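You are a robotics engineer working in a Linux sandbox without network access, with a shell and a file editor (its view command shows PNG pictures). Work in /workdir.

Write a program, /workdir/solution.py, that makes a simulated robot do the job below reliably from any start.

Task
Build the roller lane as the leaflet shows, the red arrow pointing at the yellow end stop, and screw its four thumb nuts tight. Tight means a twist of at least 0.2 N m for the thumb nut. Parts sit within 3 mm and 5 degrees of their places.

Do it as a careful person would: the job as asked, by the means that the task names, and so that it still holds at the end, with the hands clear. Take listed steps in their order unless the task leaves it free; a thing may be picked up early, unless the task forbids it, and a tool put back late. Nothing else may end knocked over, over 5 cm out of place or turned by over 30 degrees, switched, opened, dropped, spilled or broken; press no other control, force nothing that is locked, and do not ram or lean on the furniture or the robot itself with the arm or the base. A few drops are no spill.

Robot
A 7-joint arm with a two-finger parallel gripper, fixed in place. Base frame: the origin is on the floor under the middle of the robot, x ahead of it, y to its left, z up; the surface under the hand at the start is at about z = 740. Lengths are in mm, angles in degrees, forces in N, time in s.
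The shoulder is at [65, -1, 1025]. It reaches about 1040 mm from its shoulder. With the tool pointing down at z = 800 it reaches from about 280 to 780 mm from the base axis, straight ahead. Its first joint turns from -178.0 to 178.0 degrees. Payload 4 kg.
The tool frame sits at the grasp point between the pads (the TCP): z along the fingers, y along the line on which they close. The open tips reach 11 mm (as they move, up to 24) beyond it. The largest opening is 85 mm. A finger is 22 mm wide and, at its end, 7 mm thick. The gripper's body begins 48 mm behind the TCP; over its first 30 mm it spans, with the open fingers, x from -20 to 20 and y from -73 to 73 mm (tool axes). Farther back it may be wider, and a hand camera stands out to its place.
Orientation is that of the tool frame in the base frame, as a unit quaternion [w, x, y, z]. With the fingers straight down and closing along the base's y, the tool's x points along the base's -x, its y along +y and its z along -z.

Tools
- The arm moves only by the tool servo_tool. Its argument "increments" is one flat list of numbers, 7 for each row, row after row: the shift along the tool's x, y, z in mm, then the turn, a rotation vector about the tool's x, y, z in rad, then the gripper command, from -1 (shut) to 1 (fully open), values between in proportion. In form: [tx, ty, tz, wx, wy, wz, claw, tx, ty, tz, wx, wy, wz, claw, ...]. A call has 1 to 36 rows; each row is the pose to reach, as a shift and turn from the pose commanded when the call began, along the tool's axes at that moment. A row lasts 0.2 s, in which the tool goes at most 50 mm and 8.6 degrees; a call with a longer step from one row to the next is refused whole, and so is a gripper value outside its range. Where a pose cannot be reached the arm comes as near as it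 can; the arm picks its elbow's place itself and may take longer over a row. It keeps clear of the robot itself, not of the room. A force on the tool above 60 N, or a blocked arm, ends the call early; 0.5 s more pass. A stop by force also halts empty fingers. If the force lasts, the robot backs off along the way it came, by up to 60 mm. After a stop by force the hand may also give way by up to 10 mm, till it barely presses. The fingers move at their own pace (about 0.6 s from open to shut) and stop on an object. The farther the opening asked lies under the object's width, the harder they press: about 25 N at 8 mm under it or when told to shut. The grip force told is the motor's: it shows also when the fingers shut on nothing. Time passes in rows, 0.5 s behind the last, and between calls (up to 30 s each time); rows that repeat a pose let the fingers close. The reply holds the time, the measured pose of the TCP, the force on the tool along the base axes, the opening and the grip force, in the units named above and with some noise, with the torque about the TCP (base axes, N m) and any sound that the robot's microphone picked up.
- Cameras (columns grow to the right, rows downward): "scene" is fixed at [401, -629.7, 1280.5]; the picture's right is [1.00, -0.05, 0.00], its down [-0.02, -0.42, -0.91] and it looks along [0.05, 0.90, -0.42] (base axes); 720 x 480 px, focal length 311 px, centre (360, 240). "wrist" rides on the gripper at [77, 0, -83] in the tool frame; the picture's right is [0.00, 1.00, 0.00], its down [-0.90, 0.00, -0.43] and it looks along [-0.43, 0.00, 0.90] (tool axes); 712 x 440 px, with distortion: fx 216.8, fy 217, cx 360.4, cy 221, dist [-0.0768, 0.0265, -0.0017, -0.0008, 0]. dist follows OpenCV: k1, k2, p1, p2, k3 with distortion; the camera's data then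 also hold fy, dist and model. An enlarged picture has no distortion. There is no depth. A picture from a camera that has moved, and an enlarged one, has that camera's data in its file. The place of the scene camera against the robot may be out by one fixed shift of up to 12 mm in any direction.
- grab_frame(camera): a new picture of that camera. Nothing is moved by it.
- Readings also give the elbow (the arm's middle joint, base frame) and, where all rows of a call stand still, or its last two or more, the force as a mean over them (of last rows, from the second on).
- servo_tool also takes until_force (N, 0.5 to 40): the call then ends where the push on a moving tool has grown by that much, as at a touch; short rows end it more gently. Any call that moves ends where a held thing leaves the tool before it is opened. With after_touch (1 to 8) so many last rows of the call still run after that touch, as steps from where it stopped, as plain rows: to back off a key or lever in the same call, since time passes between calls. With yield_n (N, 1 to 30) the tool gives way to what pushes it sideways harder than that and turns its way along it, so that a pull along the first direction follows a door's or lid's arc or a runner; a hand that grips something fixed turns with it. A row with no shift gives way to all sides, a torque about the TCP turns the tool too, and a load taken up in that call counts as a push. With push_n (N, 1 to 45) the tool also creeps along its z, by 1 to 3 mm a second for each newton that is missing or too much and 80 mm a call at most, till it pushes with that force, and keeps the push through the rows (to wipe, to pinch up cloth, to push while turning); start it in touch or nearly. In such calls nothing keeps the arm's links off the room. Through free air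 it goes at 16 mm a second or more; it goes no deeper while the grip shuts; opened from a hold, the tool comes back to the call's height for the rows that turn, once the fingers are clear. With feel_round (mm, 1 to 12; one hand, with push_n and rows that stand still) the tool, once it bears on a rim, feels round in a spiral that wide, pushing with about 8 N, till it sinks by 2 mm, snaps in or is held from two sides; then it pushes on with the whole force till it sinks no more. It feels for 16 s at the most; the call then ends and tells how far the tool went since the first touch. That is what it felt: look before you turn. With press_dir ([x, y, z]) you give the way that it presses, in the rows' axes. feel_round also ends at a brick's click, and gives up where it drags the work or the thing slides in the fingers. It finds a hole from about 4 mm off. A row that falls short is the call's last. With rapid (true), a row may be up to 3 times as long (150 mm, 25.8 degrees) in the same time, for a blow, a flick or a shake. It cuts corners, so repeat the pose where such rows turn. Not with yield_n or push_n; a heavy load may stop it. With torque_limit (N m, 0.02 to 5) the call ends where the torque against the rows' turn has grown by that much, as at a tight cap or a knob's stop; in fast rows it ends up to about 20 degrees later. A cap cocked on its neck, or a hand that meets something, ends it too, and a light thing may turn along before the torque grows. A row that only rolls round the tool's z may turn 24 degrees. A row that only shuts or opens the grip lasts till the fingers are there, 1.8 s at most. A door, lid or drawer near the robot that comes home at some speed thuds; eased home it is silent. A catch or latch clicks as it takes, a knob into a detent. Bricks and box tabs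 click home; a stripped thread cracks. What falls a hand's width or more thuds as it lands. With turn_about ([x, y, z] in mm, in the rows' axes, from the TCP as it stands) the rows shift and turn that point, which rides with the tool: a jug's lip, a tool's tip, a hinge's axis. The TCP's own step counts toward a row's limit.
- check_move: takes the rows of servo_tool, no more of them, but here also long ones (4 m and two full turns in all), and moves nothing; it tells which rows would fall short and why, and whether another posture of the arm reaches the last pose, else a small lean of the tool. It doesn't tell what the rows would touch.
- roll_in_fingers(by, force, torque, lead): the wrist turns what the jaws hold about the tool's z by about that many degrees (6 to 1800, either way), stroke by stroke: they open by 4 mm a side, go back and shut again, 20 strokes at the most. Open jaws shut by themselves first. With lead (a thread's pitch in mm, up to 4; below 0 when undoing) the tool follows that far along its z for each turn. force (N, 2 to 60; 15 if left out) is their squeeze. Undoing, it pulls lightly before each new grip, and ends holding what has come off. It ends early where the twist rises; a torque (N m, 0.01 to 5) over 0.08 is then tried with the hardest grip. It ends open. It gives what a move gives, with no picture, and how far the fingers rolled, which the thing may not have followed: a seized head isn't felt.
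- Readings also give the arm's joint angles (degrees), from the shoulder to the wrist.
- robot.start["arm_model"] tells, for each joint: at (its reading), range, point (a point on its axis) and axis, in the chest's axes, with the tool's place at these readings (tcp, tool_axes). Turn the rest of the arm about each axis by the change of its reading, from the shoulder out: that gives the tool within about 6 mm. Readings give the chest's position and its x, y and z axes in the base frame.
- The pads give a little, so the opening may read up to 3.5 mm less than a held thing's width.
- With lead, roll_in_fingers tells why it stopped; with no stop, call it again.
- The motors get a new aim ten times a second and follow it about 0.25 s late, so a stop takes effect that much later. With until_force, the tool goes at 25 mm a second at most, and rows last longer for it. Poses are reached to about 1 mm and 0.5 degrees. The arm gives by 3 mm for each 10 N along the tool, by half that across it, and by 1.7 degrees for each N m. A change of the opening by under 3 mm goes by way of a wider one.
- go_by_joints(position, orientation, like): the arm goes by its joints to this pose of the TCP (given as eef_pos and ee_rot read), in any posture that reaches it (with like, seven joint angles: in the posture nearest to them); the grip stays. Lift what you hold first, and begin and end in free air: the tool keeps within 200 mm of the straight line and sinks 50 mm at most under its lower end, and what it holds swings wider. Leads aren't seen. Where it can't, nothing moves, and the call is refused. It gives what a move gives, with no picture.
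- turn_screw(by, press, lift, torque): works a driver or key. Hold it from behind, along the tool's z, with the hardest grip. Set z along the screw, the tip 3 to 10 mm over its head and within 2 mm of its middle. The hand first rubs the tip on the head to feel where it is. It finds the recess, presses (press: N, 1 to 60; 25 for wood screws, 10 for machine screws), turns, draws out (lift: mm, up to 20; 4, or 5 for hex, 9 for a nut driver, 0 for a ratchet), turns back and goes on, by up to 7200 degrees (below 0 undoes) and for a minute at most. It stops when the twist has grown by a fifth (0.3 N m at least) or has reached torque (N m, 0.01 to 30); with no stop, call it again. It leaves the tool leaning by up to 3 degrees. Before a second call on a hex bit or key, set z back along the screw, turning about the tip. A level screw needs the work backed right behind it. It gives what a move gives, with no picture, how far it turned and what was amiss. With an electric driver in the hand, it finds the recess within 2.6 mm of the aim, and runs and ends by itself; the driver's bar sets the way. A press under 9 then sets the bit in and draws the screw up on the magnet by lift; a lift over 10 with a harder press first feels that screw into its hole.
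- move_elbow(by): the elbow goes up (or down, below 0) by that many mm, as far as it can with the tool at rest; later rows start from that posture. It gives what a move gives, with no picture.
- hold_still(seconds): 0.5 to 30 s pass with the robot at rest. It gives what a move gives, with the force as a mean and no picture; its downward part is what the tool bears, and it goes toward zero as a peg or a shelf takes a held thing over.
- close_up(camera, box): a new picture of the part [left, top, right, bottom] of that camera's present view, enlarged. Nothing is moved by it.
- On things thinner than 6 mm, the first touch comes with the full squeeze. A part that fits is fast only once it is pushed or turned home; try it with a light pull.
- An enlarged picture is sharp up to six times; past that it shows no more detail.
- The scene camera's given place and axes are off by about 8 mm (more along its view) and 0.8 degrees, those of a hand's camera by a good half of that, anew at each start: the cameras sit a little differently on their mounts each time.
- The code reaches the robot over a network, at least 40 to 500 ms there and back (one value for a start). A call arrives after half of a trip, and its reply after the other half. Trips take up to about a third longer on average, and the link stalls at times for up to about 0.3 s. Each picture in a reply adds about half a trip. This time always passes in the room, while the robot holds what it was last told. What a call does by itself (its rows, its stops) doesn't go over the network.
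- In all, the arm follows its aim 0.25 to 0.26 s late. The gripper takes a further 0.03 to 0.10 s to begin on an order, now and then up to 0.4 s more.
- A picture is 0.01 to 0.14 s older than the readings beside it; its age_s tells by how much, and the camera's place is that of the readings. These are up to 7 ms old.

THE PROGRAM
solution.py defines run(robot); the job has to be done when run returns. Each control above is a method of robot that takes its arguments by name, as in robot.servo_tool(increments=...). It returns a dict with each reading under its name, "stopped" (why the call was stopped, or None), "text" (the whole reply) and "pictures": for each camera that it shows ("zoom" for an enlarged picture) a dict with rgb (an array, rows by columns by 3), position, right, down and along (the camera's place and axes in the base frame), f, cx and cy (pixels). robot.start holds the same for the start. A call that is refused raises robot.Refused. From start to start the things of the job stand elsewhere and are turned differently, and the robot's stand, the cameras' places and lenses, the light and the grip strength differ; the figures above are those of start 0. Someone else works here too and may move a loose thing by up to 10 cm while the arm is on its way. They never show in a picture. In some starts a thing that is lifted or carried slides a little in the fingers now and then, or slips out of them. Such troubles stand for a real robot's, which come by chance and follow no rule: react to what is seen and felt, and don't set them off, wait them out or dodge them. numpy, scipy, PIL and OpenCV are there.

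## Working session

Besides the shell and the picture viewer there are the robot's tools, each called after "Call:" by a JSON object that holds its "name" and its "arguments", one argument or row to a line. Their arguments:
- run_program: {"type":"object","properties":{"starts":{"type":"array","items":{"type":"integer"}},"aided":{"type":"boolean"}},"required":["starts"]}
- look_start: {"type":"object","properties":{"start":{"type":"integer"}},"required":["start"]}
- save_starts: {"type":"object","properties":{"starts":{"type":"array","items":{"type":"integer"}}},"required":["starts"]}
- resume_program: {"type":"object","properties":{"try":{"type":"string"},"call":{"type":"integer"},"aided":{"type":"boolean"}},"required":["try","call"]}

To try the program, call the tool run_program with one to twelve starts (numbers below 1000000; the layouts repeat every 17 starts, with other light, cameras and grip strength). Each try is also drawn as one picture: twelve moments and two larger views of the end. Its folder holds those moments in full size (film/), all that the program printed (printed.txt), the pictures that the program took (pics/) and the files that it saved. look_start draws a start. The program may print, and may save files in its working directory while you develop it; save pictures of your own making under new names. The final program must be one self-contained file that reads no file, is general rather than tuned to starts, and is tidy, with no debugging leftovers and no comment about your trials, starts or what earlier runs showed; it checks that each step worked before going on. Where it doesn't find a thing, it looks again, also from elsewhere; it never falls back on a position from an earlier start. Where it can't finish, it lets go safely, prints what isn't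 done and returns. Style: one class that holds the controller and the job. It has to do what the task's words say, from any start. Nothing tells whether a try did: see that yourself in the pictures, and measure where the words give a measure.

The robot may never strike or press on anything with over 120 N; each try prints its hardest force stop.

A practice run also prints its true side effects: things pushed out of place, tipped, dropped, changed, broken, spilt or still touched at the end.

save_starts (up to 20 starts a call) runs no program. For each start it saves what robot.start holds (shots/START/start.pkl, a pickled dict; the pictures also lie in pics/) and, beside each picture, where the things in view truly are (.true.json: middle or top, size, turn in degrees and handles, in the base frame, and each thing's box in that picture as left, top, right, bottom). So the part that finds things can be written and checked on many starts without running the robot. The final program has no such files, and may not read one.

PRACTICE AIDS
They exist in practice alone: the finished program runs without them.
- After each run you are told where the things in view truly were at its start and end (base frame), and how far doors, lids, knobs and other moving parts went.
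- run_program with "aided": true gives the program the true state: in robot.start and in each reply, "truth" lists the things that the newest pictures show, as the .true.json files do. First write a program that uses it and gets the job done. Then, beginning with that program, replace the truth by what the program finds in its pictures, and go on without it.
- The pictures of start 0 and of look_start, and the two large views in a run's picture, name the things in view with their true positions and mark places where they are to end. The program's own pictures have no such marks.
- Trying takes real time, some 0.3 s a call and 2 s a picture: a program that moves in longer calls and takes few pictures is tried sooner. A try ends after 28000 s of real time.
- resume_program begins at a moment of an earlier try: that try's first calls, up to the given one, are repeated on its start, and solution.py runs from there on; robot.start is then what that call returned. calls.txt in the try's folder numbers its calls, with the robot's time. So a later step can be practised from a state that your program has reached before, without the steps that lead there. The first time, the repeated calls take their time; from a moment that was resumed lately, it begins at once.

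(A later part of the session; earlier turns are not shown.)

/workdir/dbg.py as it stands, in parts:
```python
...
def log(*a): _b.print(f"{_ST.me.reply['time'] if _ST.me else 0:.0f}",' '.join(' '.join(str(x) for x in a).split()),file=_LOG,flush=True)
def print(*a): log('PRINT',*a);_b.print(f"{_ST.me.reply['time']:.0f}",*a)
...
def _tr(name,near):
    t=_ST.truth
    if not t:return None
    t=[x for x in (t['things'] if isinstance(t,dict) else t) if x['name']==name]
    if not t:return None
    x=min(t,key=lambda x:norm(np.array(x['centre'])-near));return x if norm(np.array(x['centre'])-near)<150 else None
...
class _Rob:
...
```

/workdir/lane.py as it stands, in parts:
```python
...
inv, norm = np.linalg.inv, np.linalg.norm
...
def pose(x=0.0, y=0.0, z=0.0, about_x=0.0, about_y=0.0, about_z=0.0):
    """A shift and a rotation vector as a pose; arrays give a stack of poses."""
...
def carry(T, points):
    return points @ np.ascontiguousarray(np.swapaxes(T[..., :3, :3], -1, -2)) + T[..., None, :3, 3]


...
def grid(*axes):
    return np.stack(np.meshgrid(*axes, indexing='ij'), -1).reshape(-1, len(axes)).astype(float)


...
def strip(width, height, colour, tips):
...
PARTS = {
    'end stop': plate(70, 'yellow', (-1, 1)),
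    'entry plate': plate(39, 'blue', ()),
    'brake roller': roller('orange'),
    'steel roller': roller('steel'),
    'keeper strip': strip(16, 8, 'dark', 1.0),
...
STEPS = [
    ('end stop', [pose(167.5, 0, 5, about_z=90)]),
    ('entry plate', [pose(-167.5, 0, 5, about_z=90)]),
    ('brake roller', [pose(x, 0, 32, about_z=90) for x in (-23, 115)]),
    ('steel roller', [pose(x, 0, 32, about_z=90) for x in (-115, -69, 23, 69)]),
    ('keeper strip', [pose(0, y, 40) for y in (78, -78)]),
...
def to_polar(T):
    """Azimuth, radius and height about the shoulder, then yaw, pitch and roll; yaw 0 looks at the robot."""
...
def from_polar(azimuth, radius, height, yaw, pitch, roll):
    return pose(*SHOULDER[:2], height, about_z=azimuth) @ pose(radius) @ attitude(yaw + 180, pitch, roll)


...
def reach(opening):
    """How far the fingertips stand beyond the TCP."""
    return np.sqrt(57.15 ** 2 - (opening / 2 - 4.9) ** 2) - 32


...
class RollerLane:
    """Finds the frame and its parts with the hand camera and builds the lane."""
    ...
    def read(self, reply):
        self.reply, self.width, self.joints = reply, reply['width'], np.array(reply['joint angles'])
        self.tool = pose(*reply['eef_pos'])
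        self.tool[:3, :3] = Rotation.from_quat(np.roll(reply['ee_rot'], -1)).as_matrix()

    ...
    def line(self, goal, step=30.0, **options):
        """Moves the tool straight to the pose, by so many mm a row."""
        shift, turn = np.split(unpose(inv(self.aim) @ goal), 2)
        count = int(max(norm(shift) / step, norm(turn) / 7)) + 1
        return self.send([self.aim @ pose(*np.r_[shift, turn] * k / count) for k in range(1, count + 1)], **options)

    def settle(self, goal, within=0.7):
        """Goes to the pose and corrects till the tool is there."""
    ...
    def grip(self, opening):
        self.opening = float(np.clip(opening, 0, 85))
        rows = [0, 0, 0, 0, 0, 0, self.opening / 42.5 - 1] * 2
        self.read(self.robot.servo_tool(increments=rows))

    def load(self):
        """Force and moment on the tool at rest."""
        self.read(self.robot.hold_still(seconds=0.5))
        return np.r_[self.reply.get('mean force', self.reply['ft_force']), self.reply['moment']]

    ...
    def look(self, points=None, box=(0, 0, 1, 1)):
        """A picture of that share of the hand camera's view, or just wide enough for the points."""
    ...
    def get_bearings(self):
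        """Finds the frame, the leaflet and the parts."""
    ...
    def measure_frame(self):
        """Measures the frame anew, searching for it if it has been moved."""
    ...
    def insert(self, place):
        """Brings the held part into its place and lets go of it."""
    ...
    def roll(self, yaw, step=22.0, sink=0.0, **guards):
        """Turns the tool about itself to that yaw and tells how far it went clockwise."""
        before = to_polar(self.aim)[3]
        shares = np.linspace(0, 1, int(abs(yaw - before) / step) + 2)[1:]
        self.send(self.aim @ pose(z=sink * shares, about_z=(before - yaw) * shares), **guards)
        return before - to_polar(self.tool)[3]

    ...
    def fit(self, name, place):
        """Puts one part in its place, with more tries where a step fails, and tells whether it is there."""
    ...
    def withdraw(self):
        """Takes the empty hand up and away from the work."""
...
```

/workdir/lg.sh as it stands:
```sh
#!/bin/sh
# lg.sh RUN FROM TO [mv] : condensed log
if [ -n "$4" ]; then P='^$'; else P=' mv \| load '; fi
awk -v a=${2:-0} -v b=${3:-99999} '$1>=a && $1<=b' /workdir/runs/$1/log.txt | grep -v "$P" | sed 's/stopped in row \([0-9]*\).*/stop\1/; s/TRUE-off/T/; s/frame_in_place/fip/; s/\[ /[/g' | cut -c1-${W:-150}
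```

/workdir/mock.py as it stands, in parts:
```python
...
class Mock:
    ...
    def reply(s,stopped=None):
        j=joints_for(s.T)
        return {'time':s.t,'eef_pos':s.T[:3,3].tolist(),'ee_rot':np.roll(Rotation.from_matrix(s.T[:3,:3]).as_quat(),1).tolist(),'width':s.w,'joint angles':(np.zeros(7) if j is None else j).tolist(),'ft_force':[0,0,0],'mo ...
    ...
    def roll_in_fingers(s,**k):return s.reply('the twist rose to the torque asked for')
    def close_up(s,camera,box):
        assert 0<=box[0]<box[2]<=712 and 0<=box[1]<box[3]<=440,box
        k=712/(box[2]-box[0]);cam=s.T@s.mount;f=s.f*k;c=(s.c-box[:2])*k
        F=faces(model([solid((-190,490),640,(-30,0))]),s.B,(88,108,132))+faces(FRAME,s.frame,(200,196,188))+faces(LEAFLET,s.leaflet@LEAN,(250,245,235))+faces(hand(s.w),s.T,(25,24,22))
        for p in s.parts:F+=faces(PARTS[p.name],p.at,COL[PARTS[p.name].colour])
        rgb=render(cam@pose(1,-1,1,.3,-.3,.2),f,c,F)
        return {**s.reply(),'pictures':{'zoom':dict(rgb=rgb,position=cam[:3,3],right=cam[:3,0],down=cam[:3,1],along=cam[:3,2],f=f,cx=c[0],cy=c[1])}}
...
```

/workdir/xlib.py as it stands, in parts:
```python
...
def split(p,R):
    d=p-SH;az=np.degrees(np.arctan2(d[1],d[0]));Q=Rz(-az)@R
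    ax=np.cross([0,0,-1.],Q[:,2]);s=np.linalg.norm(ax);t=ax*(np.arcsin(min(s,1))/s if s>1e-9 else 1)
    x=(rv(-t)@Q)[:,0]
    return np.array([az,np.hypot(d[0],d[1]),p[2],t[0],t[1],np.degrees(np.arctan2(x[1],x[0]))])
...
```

```bash
cd /workdir && for r in runs/012_*; do echo "== ${r#runs/012_}"; grep -h -e NEWPOS -e LOST -e APPLIED -e PRINT $r/log.txt | grep -v 'did not get\|lane is built' | cut -c1-150; done
```

```text
== start102
141 hold 88 0.71 ('APPLIED', array([ 2.2, 0. , -0. , -0. , -0. , -0. ])) TRUE-off [-1.1 0.1 -2.6] tilt 0 w 5.8
1308 PRINT the thumb nut is not where it was seen
== start105
676 PRINT the guide rail does not go in
== start106
289 LOST at [ 422.2 -289.2 804.9] from [ 422.3 -290. 759.8] call 185
289 PRINT the steel roller slipped out of the fingers
350 hold 228 0.68 ('APPLIED', array([ 0. , -0. , -4.2, -0. , -0. , 0. ])) TRUE-off [-1.5 0.2 -4. ] tilt 2 w 27.4
504 hold 336 0.79 ('APPLIED', array([-0. , -0. , -3.5, -0. , -0. , 0. ])) TRUE-off [0.3 0.2 0.2] tilt 0 w 16.0
626 NEWPOS spacer [336. 28. 751.] -57.0 tilt 0
626 PRINT the spacer is not where it was seen
630 NEWPOS spacer [343. 12. 751.] -57.0 tilt 0
== start107
163 NEWPOS entry plate [906. 25. 759.] -49.0 tilt 0
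163 PRINT the entry plate is not where it was seen
== start108
290 hold 152 0.67 ('APPLIED', array([ 0. , -0. , -2.9, -0. , -0. , 0. ])) TRUE-off [-0.9 0.4 -1.9] tilt 0 w 27.7
999 PRINT Stopped: the guide rail could not be fitted. Not done: guide rail, thumb nut, thumb nut, thumb nut, thumb nut.
== start109
329 LOST at [559.8 245.8 875.6] from [624.3 179.5 759.7] call 208
329 PRINT the steel roller slipped out of the fingers
332 NEWPOS steel roller [627. 174. 760.] 49.0 tilt 36
== start111
== start112
244 hold 145 0.70 ('APPLIED', array([-0. , 0. , -2.7, 0. , -0. , 0. ])) TRUE-off [-0.7 -0.2 -1.1] tilt 0 w 27.5
336 hold 211 0.66 ('APPLIED', array([-0. , 0. , 0.1, -0. , 4.7, -0. ])) TRUE-off [-0.9 -0.2 0.9] tilt 5 w 27.8
== start113
== start114
== start116
193 hold 125 0.70 ('APPLIED', array([ 0. , -0. , -2.5, 0. , -0. , 0. ])) TRUE-off [-0.5 0.1 0.1] tilt 0 w 27.7
== start118
706 NEWPOS spacer [247. 622. 751.] -40.0 tilt 0
706 PRINT the spacer is not where it was seen
```

```bash
cd /workdir && python - <<'E'
import re,glob
for r in sorted(glob.glob('runs/012_*')):
    o=[]
    for l in open(r+'/log.txt'):
        if 'NUTCHECK' in l:
            v=[float(x) for x in re.findall(r'float64\(([-\d.]+)\)',l)];o.append(f'{v[-2]:.0f}°:{v[-1]:.2f}')
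    s=[l.split('screwed True')[1].strip() for l in open(r+'/log.txt') if 'screwed True' in l]
    print(r[9:],o,[(len(eval(x)),eval(x)[-1]) for x in s])
E
grep -h NUTCHECK runs/012_start111/log.txt | sed 's/np.float64//g; s/[()]//g' | cut -c1-220; W=170 ./lg.sh 012_start109 318 345 mv | cut -c1-140
```

```text
start102 ['2°:0.23', '3°:0.24', '12°:0.00', '12°:0.21'] [(10, 183), (10, 182), (10, 181), (10, 183)]
start105 ['12°:0.02', '4°:0.25', '10°:0.23', '12°:0.01'] [(11, 10), (11, 4), (10, 186), (10, 190)]
start106 ['12°:0.04', '6°:0.23', '5°:0.23', '11°:0.30'] [(10, 185), (10, 186), (10, 185), (10, 180)]
start107 ['9°:0.27', '2°:0.24', '3°:0.23', '12°:0.07'] [(10, 184), (10, 183), (10, 198), (10, 186)]
start108 [] []
start109 ['1°:0.26', '12°:-0.03', '6°:0.29', '9°:0.31'] [(11, 7), (10, 194), (10, 185), (10, 188)]
start111 ['12°:-0.10', '11°:0.07', '4°:0.34', '12°:-0.04'] [(11, 3), (11, 12), (11, 12), (11, 3)]
start112 ['6°:0.25', '12°:-0.02', '11°:0.27', '12°:0.03'] [(10, 199), (10, 192), (10, 189), (10, 193)]
start113 ['1°:0.23', '6°:0.23', '1°:0.33', '1°:0.36'] [(10, 187), (10, 183), (10, 185), (10, 183)]
start114 ['12°:0.05', '2°:0.29', '8°:0.32', '3°:0.27'] [(10, 188), (10, 183), (10, 188), (10, 188)]
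start116 ['1°:0.23', '12°:0.08', '12°:-0.14', '12°:0.16'] [(10, 185), (10, 183), (10, 194), (10, 181)]
start118 ['12°:-0.01', '12°:0.01', '12°:0.05', '1°:0.28'] [(10, 188), (10, 187), (10, 188), (10, 183)]
1683 NUTCHECK [0.7, 0.01, 1.8, 0.04, 2.9, 0.0, 3.8, -0.06, 4.8, -0.03, 5.8, -0.02, 6.9, -0.01, 8.0, -0.04, 8.9, 0.0, 9.8, 0.01, 10.9, -0.14, 12.1, -0.1]
1722 NUTCHECK [0.8, 0.03, 1.7, 0.0, 2.7, -0.07, 3.7, -0.02, 4.8, -0.02, 5.9, -0.11, 6.5, -0.14, 7.8, -0.02, 8.8, 0.02, 9.8, 0.15, 10.6, -0.06, 11.4, 0.07]
1743 NUTCHECK [1.0, -0.02, 1.8, 0.2, 2.7, 0.07, 4.1, 0.34]
1784 NUTCHECK [0.9, -0.02, 1.7, -0.01, 2.5, 0.01, 3.9, 0.01, 4.9, 0.02, 5.8, -0.01, 6.7, 0.03, 7.7, -0.06, 8.9, -0.08, 9.7, 0.07, 11.0, 0.04, 12.0, -0.04]
318 mv 12 [624.6 179.2 886.1] miss [0.6 1.3 -0.5 -0.4 0. -0.1] True F [-0.1, -0.2, 1.1] [0.0, -0.01, -0.01] w 70.9 [32 48 31 67 -24 71 -41]
318 locate [201] 0.62 1.00 [624.3 179.4 759.7 140.1] moved [0.3 0. 0. -0.5] T [-0.8 -0.2 0.3] tilt 0
318 plan (0, 0, 0) 2
320 mv 3 [624.3 179.4 821.1] miss [-0.3 0.9 1.2 0. -0.3 0.4] True F [0.7, -1.0, 0.3] [-0.03, 0.01, 0.02] w 39.6 [33 53 31 72 -27 63 -40]
320 locate [201, 203] 0.63 0.97 [624.3 179.5 759.7 140.1] moved [0.1 -0.1 0. 0. ] T [-0.9 -0.1 0.3] tilt 0
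322 mv 2 [624.3 179.5 804.1] miss [-0.1 -0.1 -0. -0. 0.3 -0.1] True F [-0.7, -0.2, 0.2] [-0.01, -0.01, -0.03] w 39.6 [33 54 30 73 -28 60 -39
324 mv 6 [624.3 179.5 776.1] miss [-0.1 0.5 0.2 0.1 0.3 -0.1] True F [-0.2, -0.2, 0.0] [-0.03, 0.01, 0.0] w 39.6 [32 56 29 74 -28 57 -38]
327 mv 4 [624. 179.3 821. ] miss [0.8 -0.3 -0.9 -0.2 -0.4 -0. ] True F [-0.1, 0.3, -1.3] [-0.02, 0.04, -0.02] w 27.7 [32 53 30 72 -27 63 -40
327 ! servo_tool stop8
329 LOST at [559.8 245.8 875.6] from [624.3 179.5 759.7] call 208
329 mv 16 [437.9 321.2 840.6] miss [37.4 138.7 -51.9 0. 0. 52.9] None F [-0.6, 2.6, -0.8] [-0.19, -0.05, 0.04] w 0.0 [40 42 25 76 -18 66 -22
329 PRINT the steel roller slipped out of the fingers
330 mv 1 [560.1 245.7 892.5] miss [2.6 2.8 -0.1 -0.1 0.1 0.5] True F [0.3, -0.3, -0.6] [-0.03, 0.0, -0.04] w 0.0 [40 42 26 76 -18 66 -22]
330 look_around [560. 246.] ()
332 mv 6 [511.9 222.7 979.7] miss [-0.2 -0.6 0. 0. 0.1 -0.2] True F [0.8, -1.5, -0.4] [-0.01, -0.01, -0.01] w 85.4 [40 20 18 98 -9 48 8]
332 NEWPOS steel roller [627. 174. 760.] 49.0 tilt 36
332 parts 211 0s 189 {'ste': [[627, 174]], 'kee': [[178, 615], [212, 581]], 'spa': [[164, 413], [128, 437], [90, 453], [342, 591]], 'gui': [
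332 PICK steel roller call 213
336 mv 10 [626.6 173.7 886.1] miss [-0.3 -0.1 0.9 -0.1 -0.1 0.2] True F [-0.7, -0.9, -0.7] [0.01, -0.01, 0.0] w 70.2 [32 48 32 68 -25 71 -42
336 locate [215] 0.61 0.88 [626. 174. 759.7 139.2] moved [0.7 0.1 0. 0. ] T [-0.7 -0.7 0.3] tilt 36
336 plan (0, 0, 0) 2
338 mv 3 [626. 174. 821.1] miss [0.2 0.1 0.3 -0.1 -0.1 0.1] True F [-0.3, -0.6, 0.1] [-0.03, 0.05, 0.02] w 40.7 [32 53 30 72 -27 63 -40]
338 locate [215, 217] 0.62 0.91 [626. 174. 759.7 139.2] moved [0. -0.1 0. -0. ] T [-0.8 -0.6 0.3] tilt 36
340 mv 2 [626. 174. 804.1] miss [0.6 0.6 0.6 -0.1 -0.1 0.1] True F [-0.7, -0.2, -0.4] [0.01, 0.02, 0.01] w 40.7 [31 54 30 72 -27 61 -40]
342 mv 6 [626. 174. 776.1] miss [-0.4 -0.4 -0.5 -0.1 -0.1 0.1] True F [-0.5, 0.3, 0.0] [-0.03, 0.01, -0.01] w 40.7 [31 56 29 73 -28 58 -39]
345 mv 4 [626. 174.4 821.4] miss [0.4 0.6 -1.2 0.4 0.2 0. ] True F [0.0, 0.2, -1.9] [0.02, -0.01, 0.01] w 27.4 [32 52 31 72 -27 62 -40]
```

```bash
cd /workdir && awk '$1>=1642' runs/012_start111/log.txt | grep ' load \|NUTCHECK' | sed 's/NUTCHECK.*/--/; s/load//' | awk '{printf "%s ", $0; if (NR%2==0) print ""}' | cut -c1-130 | head -24; python - <<'E'
import re,glob
for r in sorted(glob.glob('runs/012_*')):
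    L=open(r+'/log.txt').read().split('lane is built')
    if len(L)<2:continue
    o=[]
    for part in L[1].split('NUTCHECK')[:4]:
        m=[float(x.split()[-1]) for x in re.findall(r'load \[(.*?)\]',part)]
        o.append(f'{m[0]:.2f}>{sum(m[-3:][-len(m)+1:])/len(m[-3:][-len(m)+1:]):.2f}({len(m)-1})')
    print(r[9:],o)
E
```

```text
1650  [-1. 2.36 0.51 -0.06 0.02 0.05] 1652  [ 0.69 2.68 -0.3 0.03 -0.04 0.06] 
1655  [ 0.09 0.49 0.01 0.13 -0.04 0.09] 1657  [ 0.07 -0.13 -0.05 -0.17 -0.04 0.05] 
1659  [-0.09 0. 0.23 0.06 0.03 -0.01] 1662  [-0.46 -0.08 -0.02 -0.1 0.03 0.02] 
1665  [ 0.12 0.08 -0.33 0.03 0.05 0.03] 1667  [ 0.02 0.4 -2.79 0.03 -0.06 0.04] 
1669  [-0.04 0.09 0.05 0.13 0.01 0.01] 1672  [-0.11 -0.09 0.12 0.02 -0.02 0.05] 
1674  [ 0.08 -0.12 0.2 0.07 -0.01 0.06] 1676  [ 0.27 0.14 -0.05 0.05 0.04 -0.09] 
1679  [ 0.21 -0.08 -0.03 0.11 -0.01 -0.05] 1683 -- 
1690  [ 0.13 -1.92 0.67 -0.16 0.03 0.02] 1693  [ 1.55 -2.33 2.31 0.05 -0.01 0.05] 
1695  [ 0.83 0.09 2.62 0.03 -0.04 0.02] 1697  [ 0.25 0.88 4.27 0.12 0.03 -0.05] 
1700  [ 2.71 -0.24 2.43 -0.01 -0.13 0. ] 1702  [ 0.23 -0.13 2.73 0.09 0.02 0. ] 
1704  [ 0.51 0.85 2.95 0.06 0. -0.09] 1707  [ 1.09 1.86 2.99 0.15 -0.07 -0.12] 
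1709  [ 0.79 1.18 2.88 -0.06 -0.07 0. ] 1711  [ 0.24 0.98 2.9 0.02 -0.08 0.04] 
1714  [ 0.2 0.93 2.77 -0.03 -0.04 0.17] 1716  [-0.05 0.37 2.85 0.1 -0.09 -0.04] 
1718  [-0.08 0.19 2.94 0.11 -0.11 0.09] 1722 -- 
1731  [-1.02 2.54 0.23 0. -0.08 -0.08] 1733  [-1.3 3.58 0.44 0.13 0.07 -0.1 ] 
1736  [-1.71 3.63 0.37 -0.01 0. 0.12] 1738  [-2.41 1.73 0.59 0.11 0. -0.01] 
1740  [-2.38 2.18 0. -0.1 0.03 0.26] 1743 -- 
1752  [ 0.09 0.68 0.26 -0.04 0.08 0.05] 1755  [-0.35 -0.04 0.04 0.09 -0.08 0.03] 
1757  [-0.23 0.23 2.69 -0.05 -0.02 0.04] 1759  [0.12 1.42 2.95 0.13 0. 0.06] 
1762  [ 1.2 2.28 0.36 0.12 -0.05 0.06] 1764  [ 1.25 2.72 0.36 -0.02 -0.03 0.07] 
1766  [ 1.48 2.65 0.33 0.09 -0.1 0.04] 1768  [ 1.49 2.88 0.18 -0.11 0.02 0.08] 
1771  [-0.02 3.74 0.36 0.11 0.01 -0.01] 1773  [ 1.32 3.08 0.22 0.1 -0.04 -0.03] 
1776  [ 1.13 3.24 -0.07 0.01 0.03 0.12] 1778  [-0.18 3.67 0.86 -0.09 0.1 0.09] 
1780  [ 1.2 2.81 0.27 0.09 -0.02 0.01] 1784 -- 
start102 ['0.02>0.23(3)', '-0.01>0.15(3)', '0.03>0.05(12)', '0.05>0.24(12)']
start105 ['0.01>0.03(12)', '-0.03>0.15(4)', '0.01>0.14(11)', '0.01>-0.00(12)']
start106 ['0.04>0.12(12)', '-0.04>0.12(7)', '-0.04>0.10(5)', '-0.03>0.17(12)']
start107 ['-0.03>0.15(9)', '-0.10>0.09(3)', '-0.06>0.08(3)', '0.00>0.08(12)']
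start109 ['-0.09>0.17(1)', '0.01>0.05(12)', '-0.01>0.16(6)', '-0.10>0.12(9)']
start111 ['0.05>-0.03(12)', '0.02>0.07(12)', '-0.08>0.12(4)', '0.05>0.07(12)']
start112 ['-0.02>0.15(6)', '0.07>0.09(12)', '-0.05>0.14(11)', '0.16>0.18(12)']
start113 ['-0.04>0.19(1)', '-0.08>0.10(7)', '-0.10>0.23(1)', '-0.03>0.33(1)']
start114 ['0.10>0.13(12)', '-0.01>0.17(3)', '-0.01>0.20(8)', '-0.13>0.07(3)']
start116 ['-0.06>0.17(1)', '0.01>0.09(12)', '0.07>0.04(12)', '-0.04>0.09(12)']
start118 ['0.06>0.09(12)', '0.01>0.13(12)', '-0.04>0.05(12)', '-0.09>0.19(1)']
```

```bash
cd /workdir
cat > exp3.py <<'E'

STEPS[:]=[(n,p) for n,p in STEPS]
SHORT=[('keeper strip',[pose(0,78,40)]),('spacer',[pose(x,78,48) for x in(-143,143)]),('guide rail',[pose(0,78,70)]),('thumb nut',[pose(x,78,82) for x in(-143,143)])]
class Exp(Dbg):
    def nyaw(s,p):
        c=(s.frame@p)[:3,3];s.robot.close_up(camera='wrist',box=[256,200,456,324]);x=_tr('thumb nut',c)
        return x and norm(np.subtract(x['centre'],c)[:2])<10 and x['yaw']
    def mz(s,n=5):
        return float(np.mean([RollerLane.load(s)[5] for _ in range(n)]))
    def curve(s,p,c,tag,step,count,limit,y0=60):
        s.roll(y0);s.settle(from_polar(*c,y0,0,0));f=s.mz(3);a0=s.nyaw(p);s.grip(0);out=[f'free {f:.2f} nut {a0} | 0:{s.mz():.2f}']
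        for k in range(1,count+1):
            s.roll(y0-step*k,8,trim=False);m=s.mz()
            out.append(f'{y0-to_polar(s.tool)[3]:.0f}:{m:.2f}/{a0-s.nyaw(p):.0f}')
            if abs(m)>limit:break
        w=s.width;s.grip(38);log('CURVE',tag,*out,'| released',a0-s.nyaw(p),'w',w,s.reply['grasp_force'])
    def screw_on(s,place):
        nut=PARTS['thumb nut'];c=to_polar(s.frame@place@pose(z=4.5+reach(nut.width)))[:3]
        s.insert(place);s.grip(nut.width+12);s.line(from_polar(*c,to_polar(s.aim)[3],0,0),10);_ST.turns=[]
        for _ in range(13):
            s.roll(110);s.settle(from_polar(*c,110,0,0));a0=s.nyaw(place);s.grip(nut.width-5)
            a=s.roll(-110,8,220/360,torque_limit=0.12);t=s.reply['text'];s.grip(nut.width+10)
            log('STROKE',round(a),(a0-s.nyaw(place))%360)
            if a<200:break
        log('TEXT',t);log('RUNDOWN call',_ST.n)
        if place[0,3]<0:
            s.roll(60);s.settle(from_polar(*c,60,0,0));a0=s.nyaw(place)
            s.read(s.robot.roll_in_fingers(by=360,force=15,torque=0.3,lead=1.0));log('TEXT',s.reply['text']);s.aim,s.opening=s.tool,37
            log('RIF nut turned',a0-s.nyaw(place))
        s.curve(place,c,'first',4,25,0.4);s.curve(place,c,'again',3,15,0.4);s.curve(place,c,'back',-3,8,9,0)
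        s.line(pose(z=45)@s.aim,10);return True
    def build(s):
        s.get_bearings();s.measure_frame()
        for n,P in SHORT:
            for p in P:s.fit(n,p);s.placed.append((n,p))
        s.withdraw()
def run(robot):
    me=_ST.me=Exp(_Rob(robot))
    try: me.build()
    except Exception: log(_tb.format_exc());raise
E
cat lane.py dbg.py exp3.py > solution.py; python -c "import ast;ast.parse(open('solution.py').read())"
```

```text
(no output)
```

Call:
{"name": "run_program", "arguments": {
  "starts": [111,116],
  "aided": true
}}

```text
start 111: the program crashed; ended at 303 s after 187 calls; force stops 0; side effects: none; picture: runs/013_start111/film.png
truly, at the start (base frame, mm): lane frame middle [481.0, -151.0, 787.0], turned -88.0 degrees; steel roller middle [557.0, -496.0, 760.0], turned 4.0 degrees; steel roller middle [408.0, -506.0, 760.0], turned 4.0 degrees; brake roller middle [458.0, -503.0, 760.0], turned 4.0 degrees; steel roller middle [657.0, -489.0, 760.0], turned 4.0 degrees; steel roller middle [507.0, -499.0, 760.0], turned 4.0 degrees; brake roller middle [607.0, -492.0, 760.0], turned 4.0 degrees; end stop middle [531.0, 379.0, 775.0], turned -76.0 degrees; entry plate middle [323.0, -647.0, 759.0], turned 6.0 degrees; spacer middle [606.0, -109.0, 751.0], turned 150.0 degrees; spacer middle [342.0, 21.0, 751.0], turned 84.0 degrees; keeper strip middle [490.0, 125.0, 756.0], turned 3.0 degrees; guide rail middle [484.0, 225.0, 758.0], turned 3.0 degrees; spacer middle [395.0, 63.0, 751.0], turned 16.0 degrees; spacer middle [284.0, -163.0, 751.0], turned -118.0 degrees; keeper strip middle [487.0, 173.0, 756.0], turned 3.0 degrees
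truly, at the end (base frame, mm): lane frame middle [481.0, -151.0, 787.0], turned -88.0 degrees; steel roller middle [557.0, -496.0, 760.0], turned 4.0 degrees; steel roller middle [408.0, -506.0, 760.0], turned 4.0 degrees; brake roller middle [458.0, -503.0, 760.0], turned 4.0 degrees; steel roller middle [657.0, -489.0, 760.0], turned 4.0 degrees; steel roller middle [507.0, -499.0, 760.0], turned 4.0 degrees; brake roller middle [607.0, -492.0, 760.0], turned 4.0 degrees; end stop middle [531.0, 379.0, 775.0], turned -76.0 degrees; entry plate middle [323.0, -647.0, 759.0], turned 6.0 degrees; spacer middle [606.0, -109.0, 751.0], turned 150.0 degrees; spacer middle [554.0, -5.0, 799.0], turned 86.0 degrees; keeper strip middle [559.0, -149.0, 784.0], turned -88.0 degrees; guide rail middle [560.0, -149.0, 816.0], turned -88.0 degrees; spacer middle [395.0, 63.0, 751.0], turned 16.0 degrees; keeper strip middle [487.0, 173.0, 756.0], turned 3.0 degrees; guide rail middle [482.0, 277.0, 758.0], turned 3.0 degrees
Traceback (most recent call last):
  File "solution.py", line 1463, in run
    try: me.build()
         ~~~~~~~~^^
  File "solution.py", line 1459, in build
    for p in P:s.fit(n,p);s.placed.append((n,p))
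               ~~~~~^^^^^
  File "solution.py", line 1263, in fit
    return self.screw_on(place)
           ~~~~~~~~~~~~~^^^^^^^
  File "solution.py", line 1447, in screw_on
    log('STROKE',round(a),(a0-s.nyaw(place))%360)
                           ~~^~~~~~~~~~~~~~
TypeError: unsupported operand type(s) for -: 'NoneType' and 'NoneType'

start 116: the program crashed; ended at 261 s after 183 calls; force stops 0; side effects: none; picture: runs/013_start116/film.png
truly, at the start (base frame, mm): lane frame middle [453.0, -119.0, 787.0], turned -91.0 degrees; steel roller middle [489.0, -415.0, 760.0], turned 6.0 degrees; steel roller middle [340.0, -432.0, 760.0], turned 6.0 degrees; brake roller middle [389.0, -426.0, 760.0], turned 6.0 degrees; steel roller middle [588.0, -405.0, 760.0], turned 6.0 degrees; steel roller middle [439.0, -421.0, 760.0], turned 6.0 degrees; brake roller middle [539.0, -410.0, 760.0], turned 6.0 degrees; end stop middle [395.0, 377.0, 775.0], turned -89.0 degrees; entry plate middle [455.0, -679.0, 759.0], turned 121.0 degrees; spacer middle [597.0, 81.0, 751.0], turned -124.0 degrees; spacer middle [318.0, -236.0, 751.0], turned 90.0 degrees; keeper strip middle [433.0, 161.0, 756.0], turned 0.0 degrees; guide rail middle [493.0, 459.0, 746.0], turned 169.0 degrees; spacer middle [603.0, 27.0, 751.0], turned 49.0 degrees; spacer middle [609.0, -211.0, 751.0], turned 111.0 degrees; keeper strip middle [434.0, 209.0, 756.0], turned 0.0 degrees
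truly, at the end (base frame, mm): lane frame middle [453.0, -119.0, 787.0], turned -91.0 degrees; steel roller middle [489.0, -415.0, 760.0], turned 6.0 degrees; steel roller middle [340.0, -432.0, 760.0], turned 6.0 degrees; brake roller middle [389.0, -426.0, 760.0], turned 6.0 degrees; steel roller middle [588.0, -405.0, 760.0], turned 6.0 degrees; steel roller middle [439.0, -421.0, 760.0], turned 6.0 degrees; brake roller middle [539.0, -410.0, 760.0], turned 6.0 degrees; end stop middle [395.0, 377.0, 775.0], turned -89.0 degrees; entry plate middle [455.0, -679.0, 759.0], turned 121.0 degrees; spacer middle [597.0, 81.0, 751.0], turned -124.0 degrees; spacer middle [533.0, 23.0, 799.0], turned 119.0 degrees; keeper strip middle [531.0, -121.0, 784.0], turned -91.0 degrees; guide rail middle [493.0, 459.0, 746.0], turned 169.0 degrees; spacer middle [609.0, -211.0, 751.0], turned 111.0 degrees; keeper strip middle [434.0, 209.0, 756.0], turned 0.0 degrees; guide rail middle [531.0, -121.0, 816.0], turned -91.0 degrees
Traceback (most recent call last):
  File "solution.py", line 1463, in run
    try: me.build()
         ~~~~~~~~^^
  File "solution.py", line 1459, in build
    for p in P:s.fit(n,p);s.placed.append((n,p))
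               ~~~~~^^^^^
  File "solution.py", line 1263, in fit
    return self.screw_on(place)
           ~~~~~~~~~~~~~^^^^^^^
  File "solution.py", line 1447, in screw_on
    log('STROKE',round(a),(a0-s.nyaw(place))%360)
                           ~~^~~~~~~~~~~~~~
TypeError: unsupported operand type(s) for -: 'NoneType' and 'NoneType'
```

```bash
cd /workdir && python - <<'E'
s=open('exp3.py').read()
a=s.index("        c=(s.frame@p)[:3,3];s.robot");b=s.index("    def mz(")
s=s[:a]+"        return 0\n"+s[b:]
s=s.replace("/{a0-s.nyaw(p):.0f}","")
open('exp3.py','w').write(s)
E
cat lane.py dbg.py exp3.py > solution.py; python -c "import ast;ast.parse(open('solution.py').read())"
```

```text
(no output)
```

Call:
{"name": "run_program", "arguments": {
  "starts": [111,116],
  "aided": true
}}

```text
start 111: the program ran to its end; ended at 1438 s after 963 calls; force stops 0; side effects: none; picture: runs/014_start111/film.png
truly, at the start (base frame, mm): lane frame middle [481.0, -151.0, 787.0], turned -88.0 degrees; steel roller middle [557.0, -496.0, 760.0], turned 4.0 degrees; steel roller middle [408.0, -506.0, 760.0], turned 4.0 degrees; brake roller middle [458.0, -503.0, 760.0], turned 4.0 degrees; steel roller middle [657.0, -489.0, 760.0], turned 4.0 degrees; steel roller middle [507.0, -499.0, 760.0], turned 4.0 degrees; brake roller middle [607.0, -492.0, 760.0], turned 4.0 degrees; end stop middle [531.0, 379.0, 775.0], turned -76.0 degrees; entry plate middle [323.0, -647.0, 759.0], turned 6.0 degrees; spacer middle [606.0, -109.0, 751.0], turned 150.0 degrees; spacer middle [342.0, 21.0, 751.0], turned 84.0 degrees; keeper strip middle [490.0, 125.0, 756.0], turned 3.0 degrees; guide rail middle [484.0, 225.0, 758.0], turned 3.0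 degrees; spacer middle [395.0, 63.0, 751.0], turned 16.0 degrees; spacer middle [284.0, -163.0, 751.0], turned -118.0 degrees; keeper strip middle [487.0, 173.0, 756.0], turned 3.0 degrees
truly, at the end (base frame, mm): lane frame middle [481.0, -152.0, 787.0], turned -88.0 degrees; steel roller middle [557.0, -496.0, 760.0], turned 4.0 degrees; steel roller middle [408.0, -506.0, 760.0], turned 4.0 degrees; brake roller middle [458.0, -503.0, 760.0], turned 4.0 degrees; steel roller middle [657.0, -489.0, 760.0], turned 4.0 degrees; steel roller middle [507.0, -499.0, 760.0], turned 4.0 degrees; brake roller middle [607.0, -492.0, 760.0], turned 4.0 degrees; end stop middle [531.0, 379.0, 775.0], turned -76.0 degrees; entry plate middle [323.0, -647.0, 759.0], turned 6.0 degrees; spacer middle [606.0, -109.0, 751.0], turned 150.0 degrees; keeper strip middle [560.0, -149.0, 784.0], turned -88.0 degrees; guide rail middle [559.0, -148.0, 816.0], turned -88.0 degrees; spacer middle [395.0, 63.0, 751.0], turned 16.0 degrees; spacer middle [564.0, -292.0, 799.0], turned -116.0 degrees; keeper strip middle [487.0, 173.0, 756.0], turned 3.0 degrees; guide rail middle [482.0, 277.0, 758.0], turned 3.0 degrees

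start 116: the program ran to its end; ended at 1271 s after 962 calls; force stops 0; side effects: none; picture: runs/014_start116/film.png
truly, at the start (base frame, mm): lane frame middle [453.0, -119.0, 787.0], turned -91.0 degrees; steel roller middle [489.0, -415.0, 760.0], turned 6.0 degrees; steel roller middle [340.0, -432.0, 760.0], turned 6.0 degrees; brake roller middle [389.0, -426.0, 760.0], turned 6.0 degrees; steel roller middle [588.0, -405.0, 760.0], turned 6.0 degrees; steel roller middle [439.0, -421.0, 760.0], turned 6.0 degrees; brake roller middle [539.0, -410.0, 760.0], turned 6.0 degrees; end stop middle [395.0, 377.0, 775.0], turned -89.0 degrees; entry plate middle [455.0, -679.0, 759.0], turned 121.0 degrees; spacer middle [597.0, 81.0, 751.0], turned -124.0 degrees; spacer middle [318.0, -236.0, 751.0], turned 90.0 degrees; keeper strip middle [433.0, 161.0, 756.0], turned 0.0 degrees; guide rail middle [493.0, 459.0, 746.0], turned 169.0 degrees; spacer middle [603.0, 27.0, 751.0], turned 49.0 degrees; spacer middle [609.0, -211.0, 751.0], turned 111.0 degrees; keeper strip middle [434.0, 209.0, 756.0], turned 0.0 degrees
truly, at the end (base frame, mm): lane frame middle [453.0, -118.0, 787.0], turned -91.0 degrees; steel roller middle [489.0, -415.0, 760.0], turned 6.0 degrees; steel roller middle [340.0, -432.0, 760.0], turned 6.0 degrees; brake roller middle [389.0, -426.0, 760.0], turned 6.0 degrees; steel roller middle [588.0, -405.0, 760.0], turned 6.0 degrees; steel roller middle [439.0, -421.0, 760.0], turned 6.0 degrees; brake roller middle [539.0, -410.0, 760.0], turned 6.0 degrees; end stop middle [395.0, 377.0, 775.0], turned -89.0 degrees; entry plate middle [455.0, -679.0, 759.0], turned 121.0 degrees; spacer middle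 [597.0, 81.0, 751.0], turned -124.0 degrees; spacer middle [532.0, 23.0, 799.0], turned 119.0 degrees; keeper strip middle [530.0, -119.0, 784.0], turned -91.0 degrees; guide rail middle [493.0, 459.0, 746.0], turned 169.0 degrees; spacer middle [609.0, -211.0, 751.0], turned 111.0 degrees; keeper strip middle [434.0, 209.0, 756.0], turned 0.0 degrees; guide rail middle [531.0, -120.0, 816.0], turned -91.0 degrees
```

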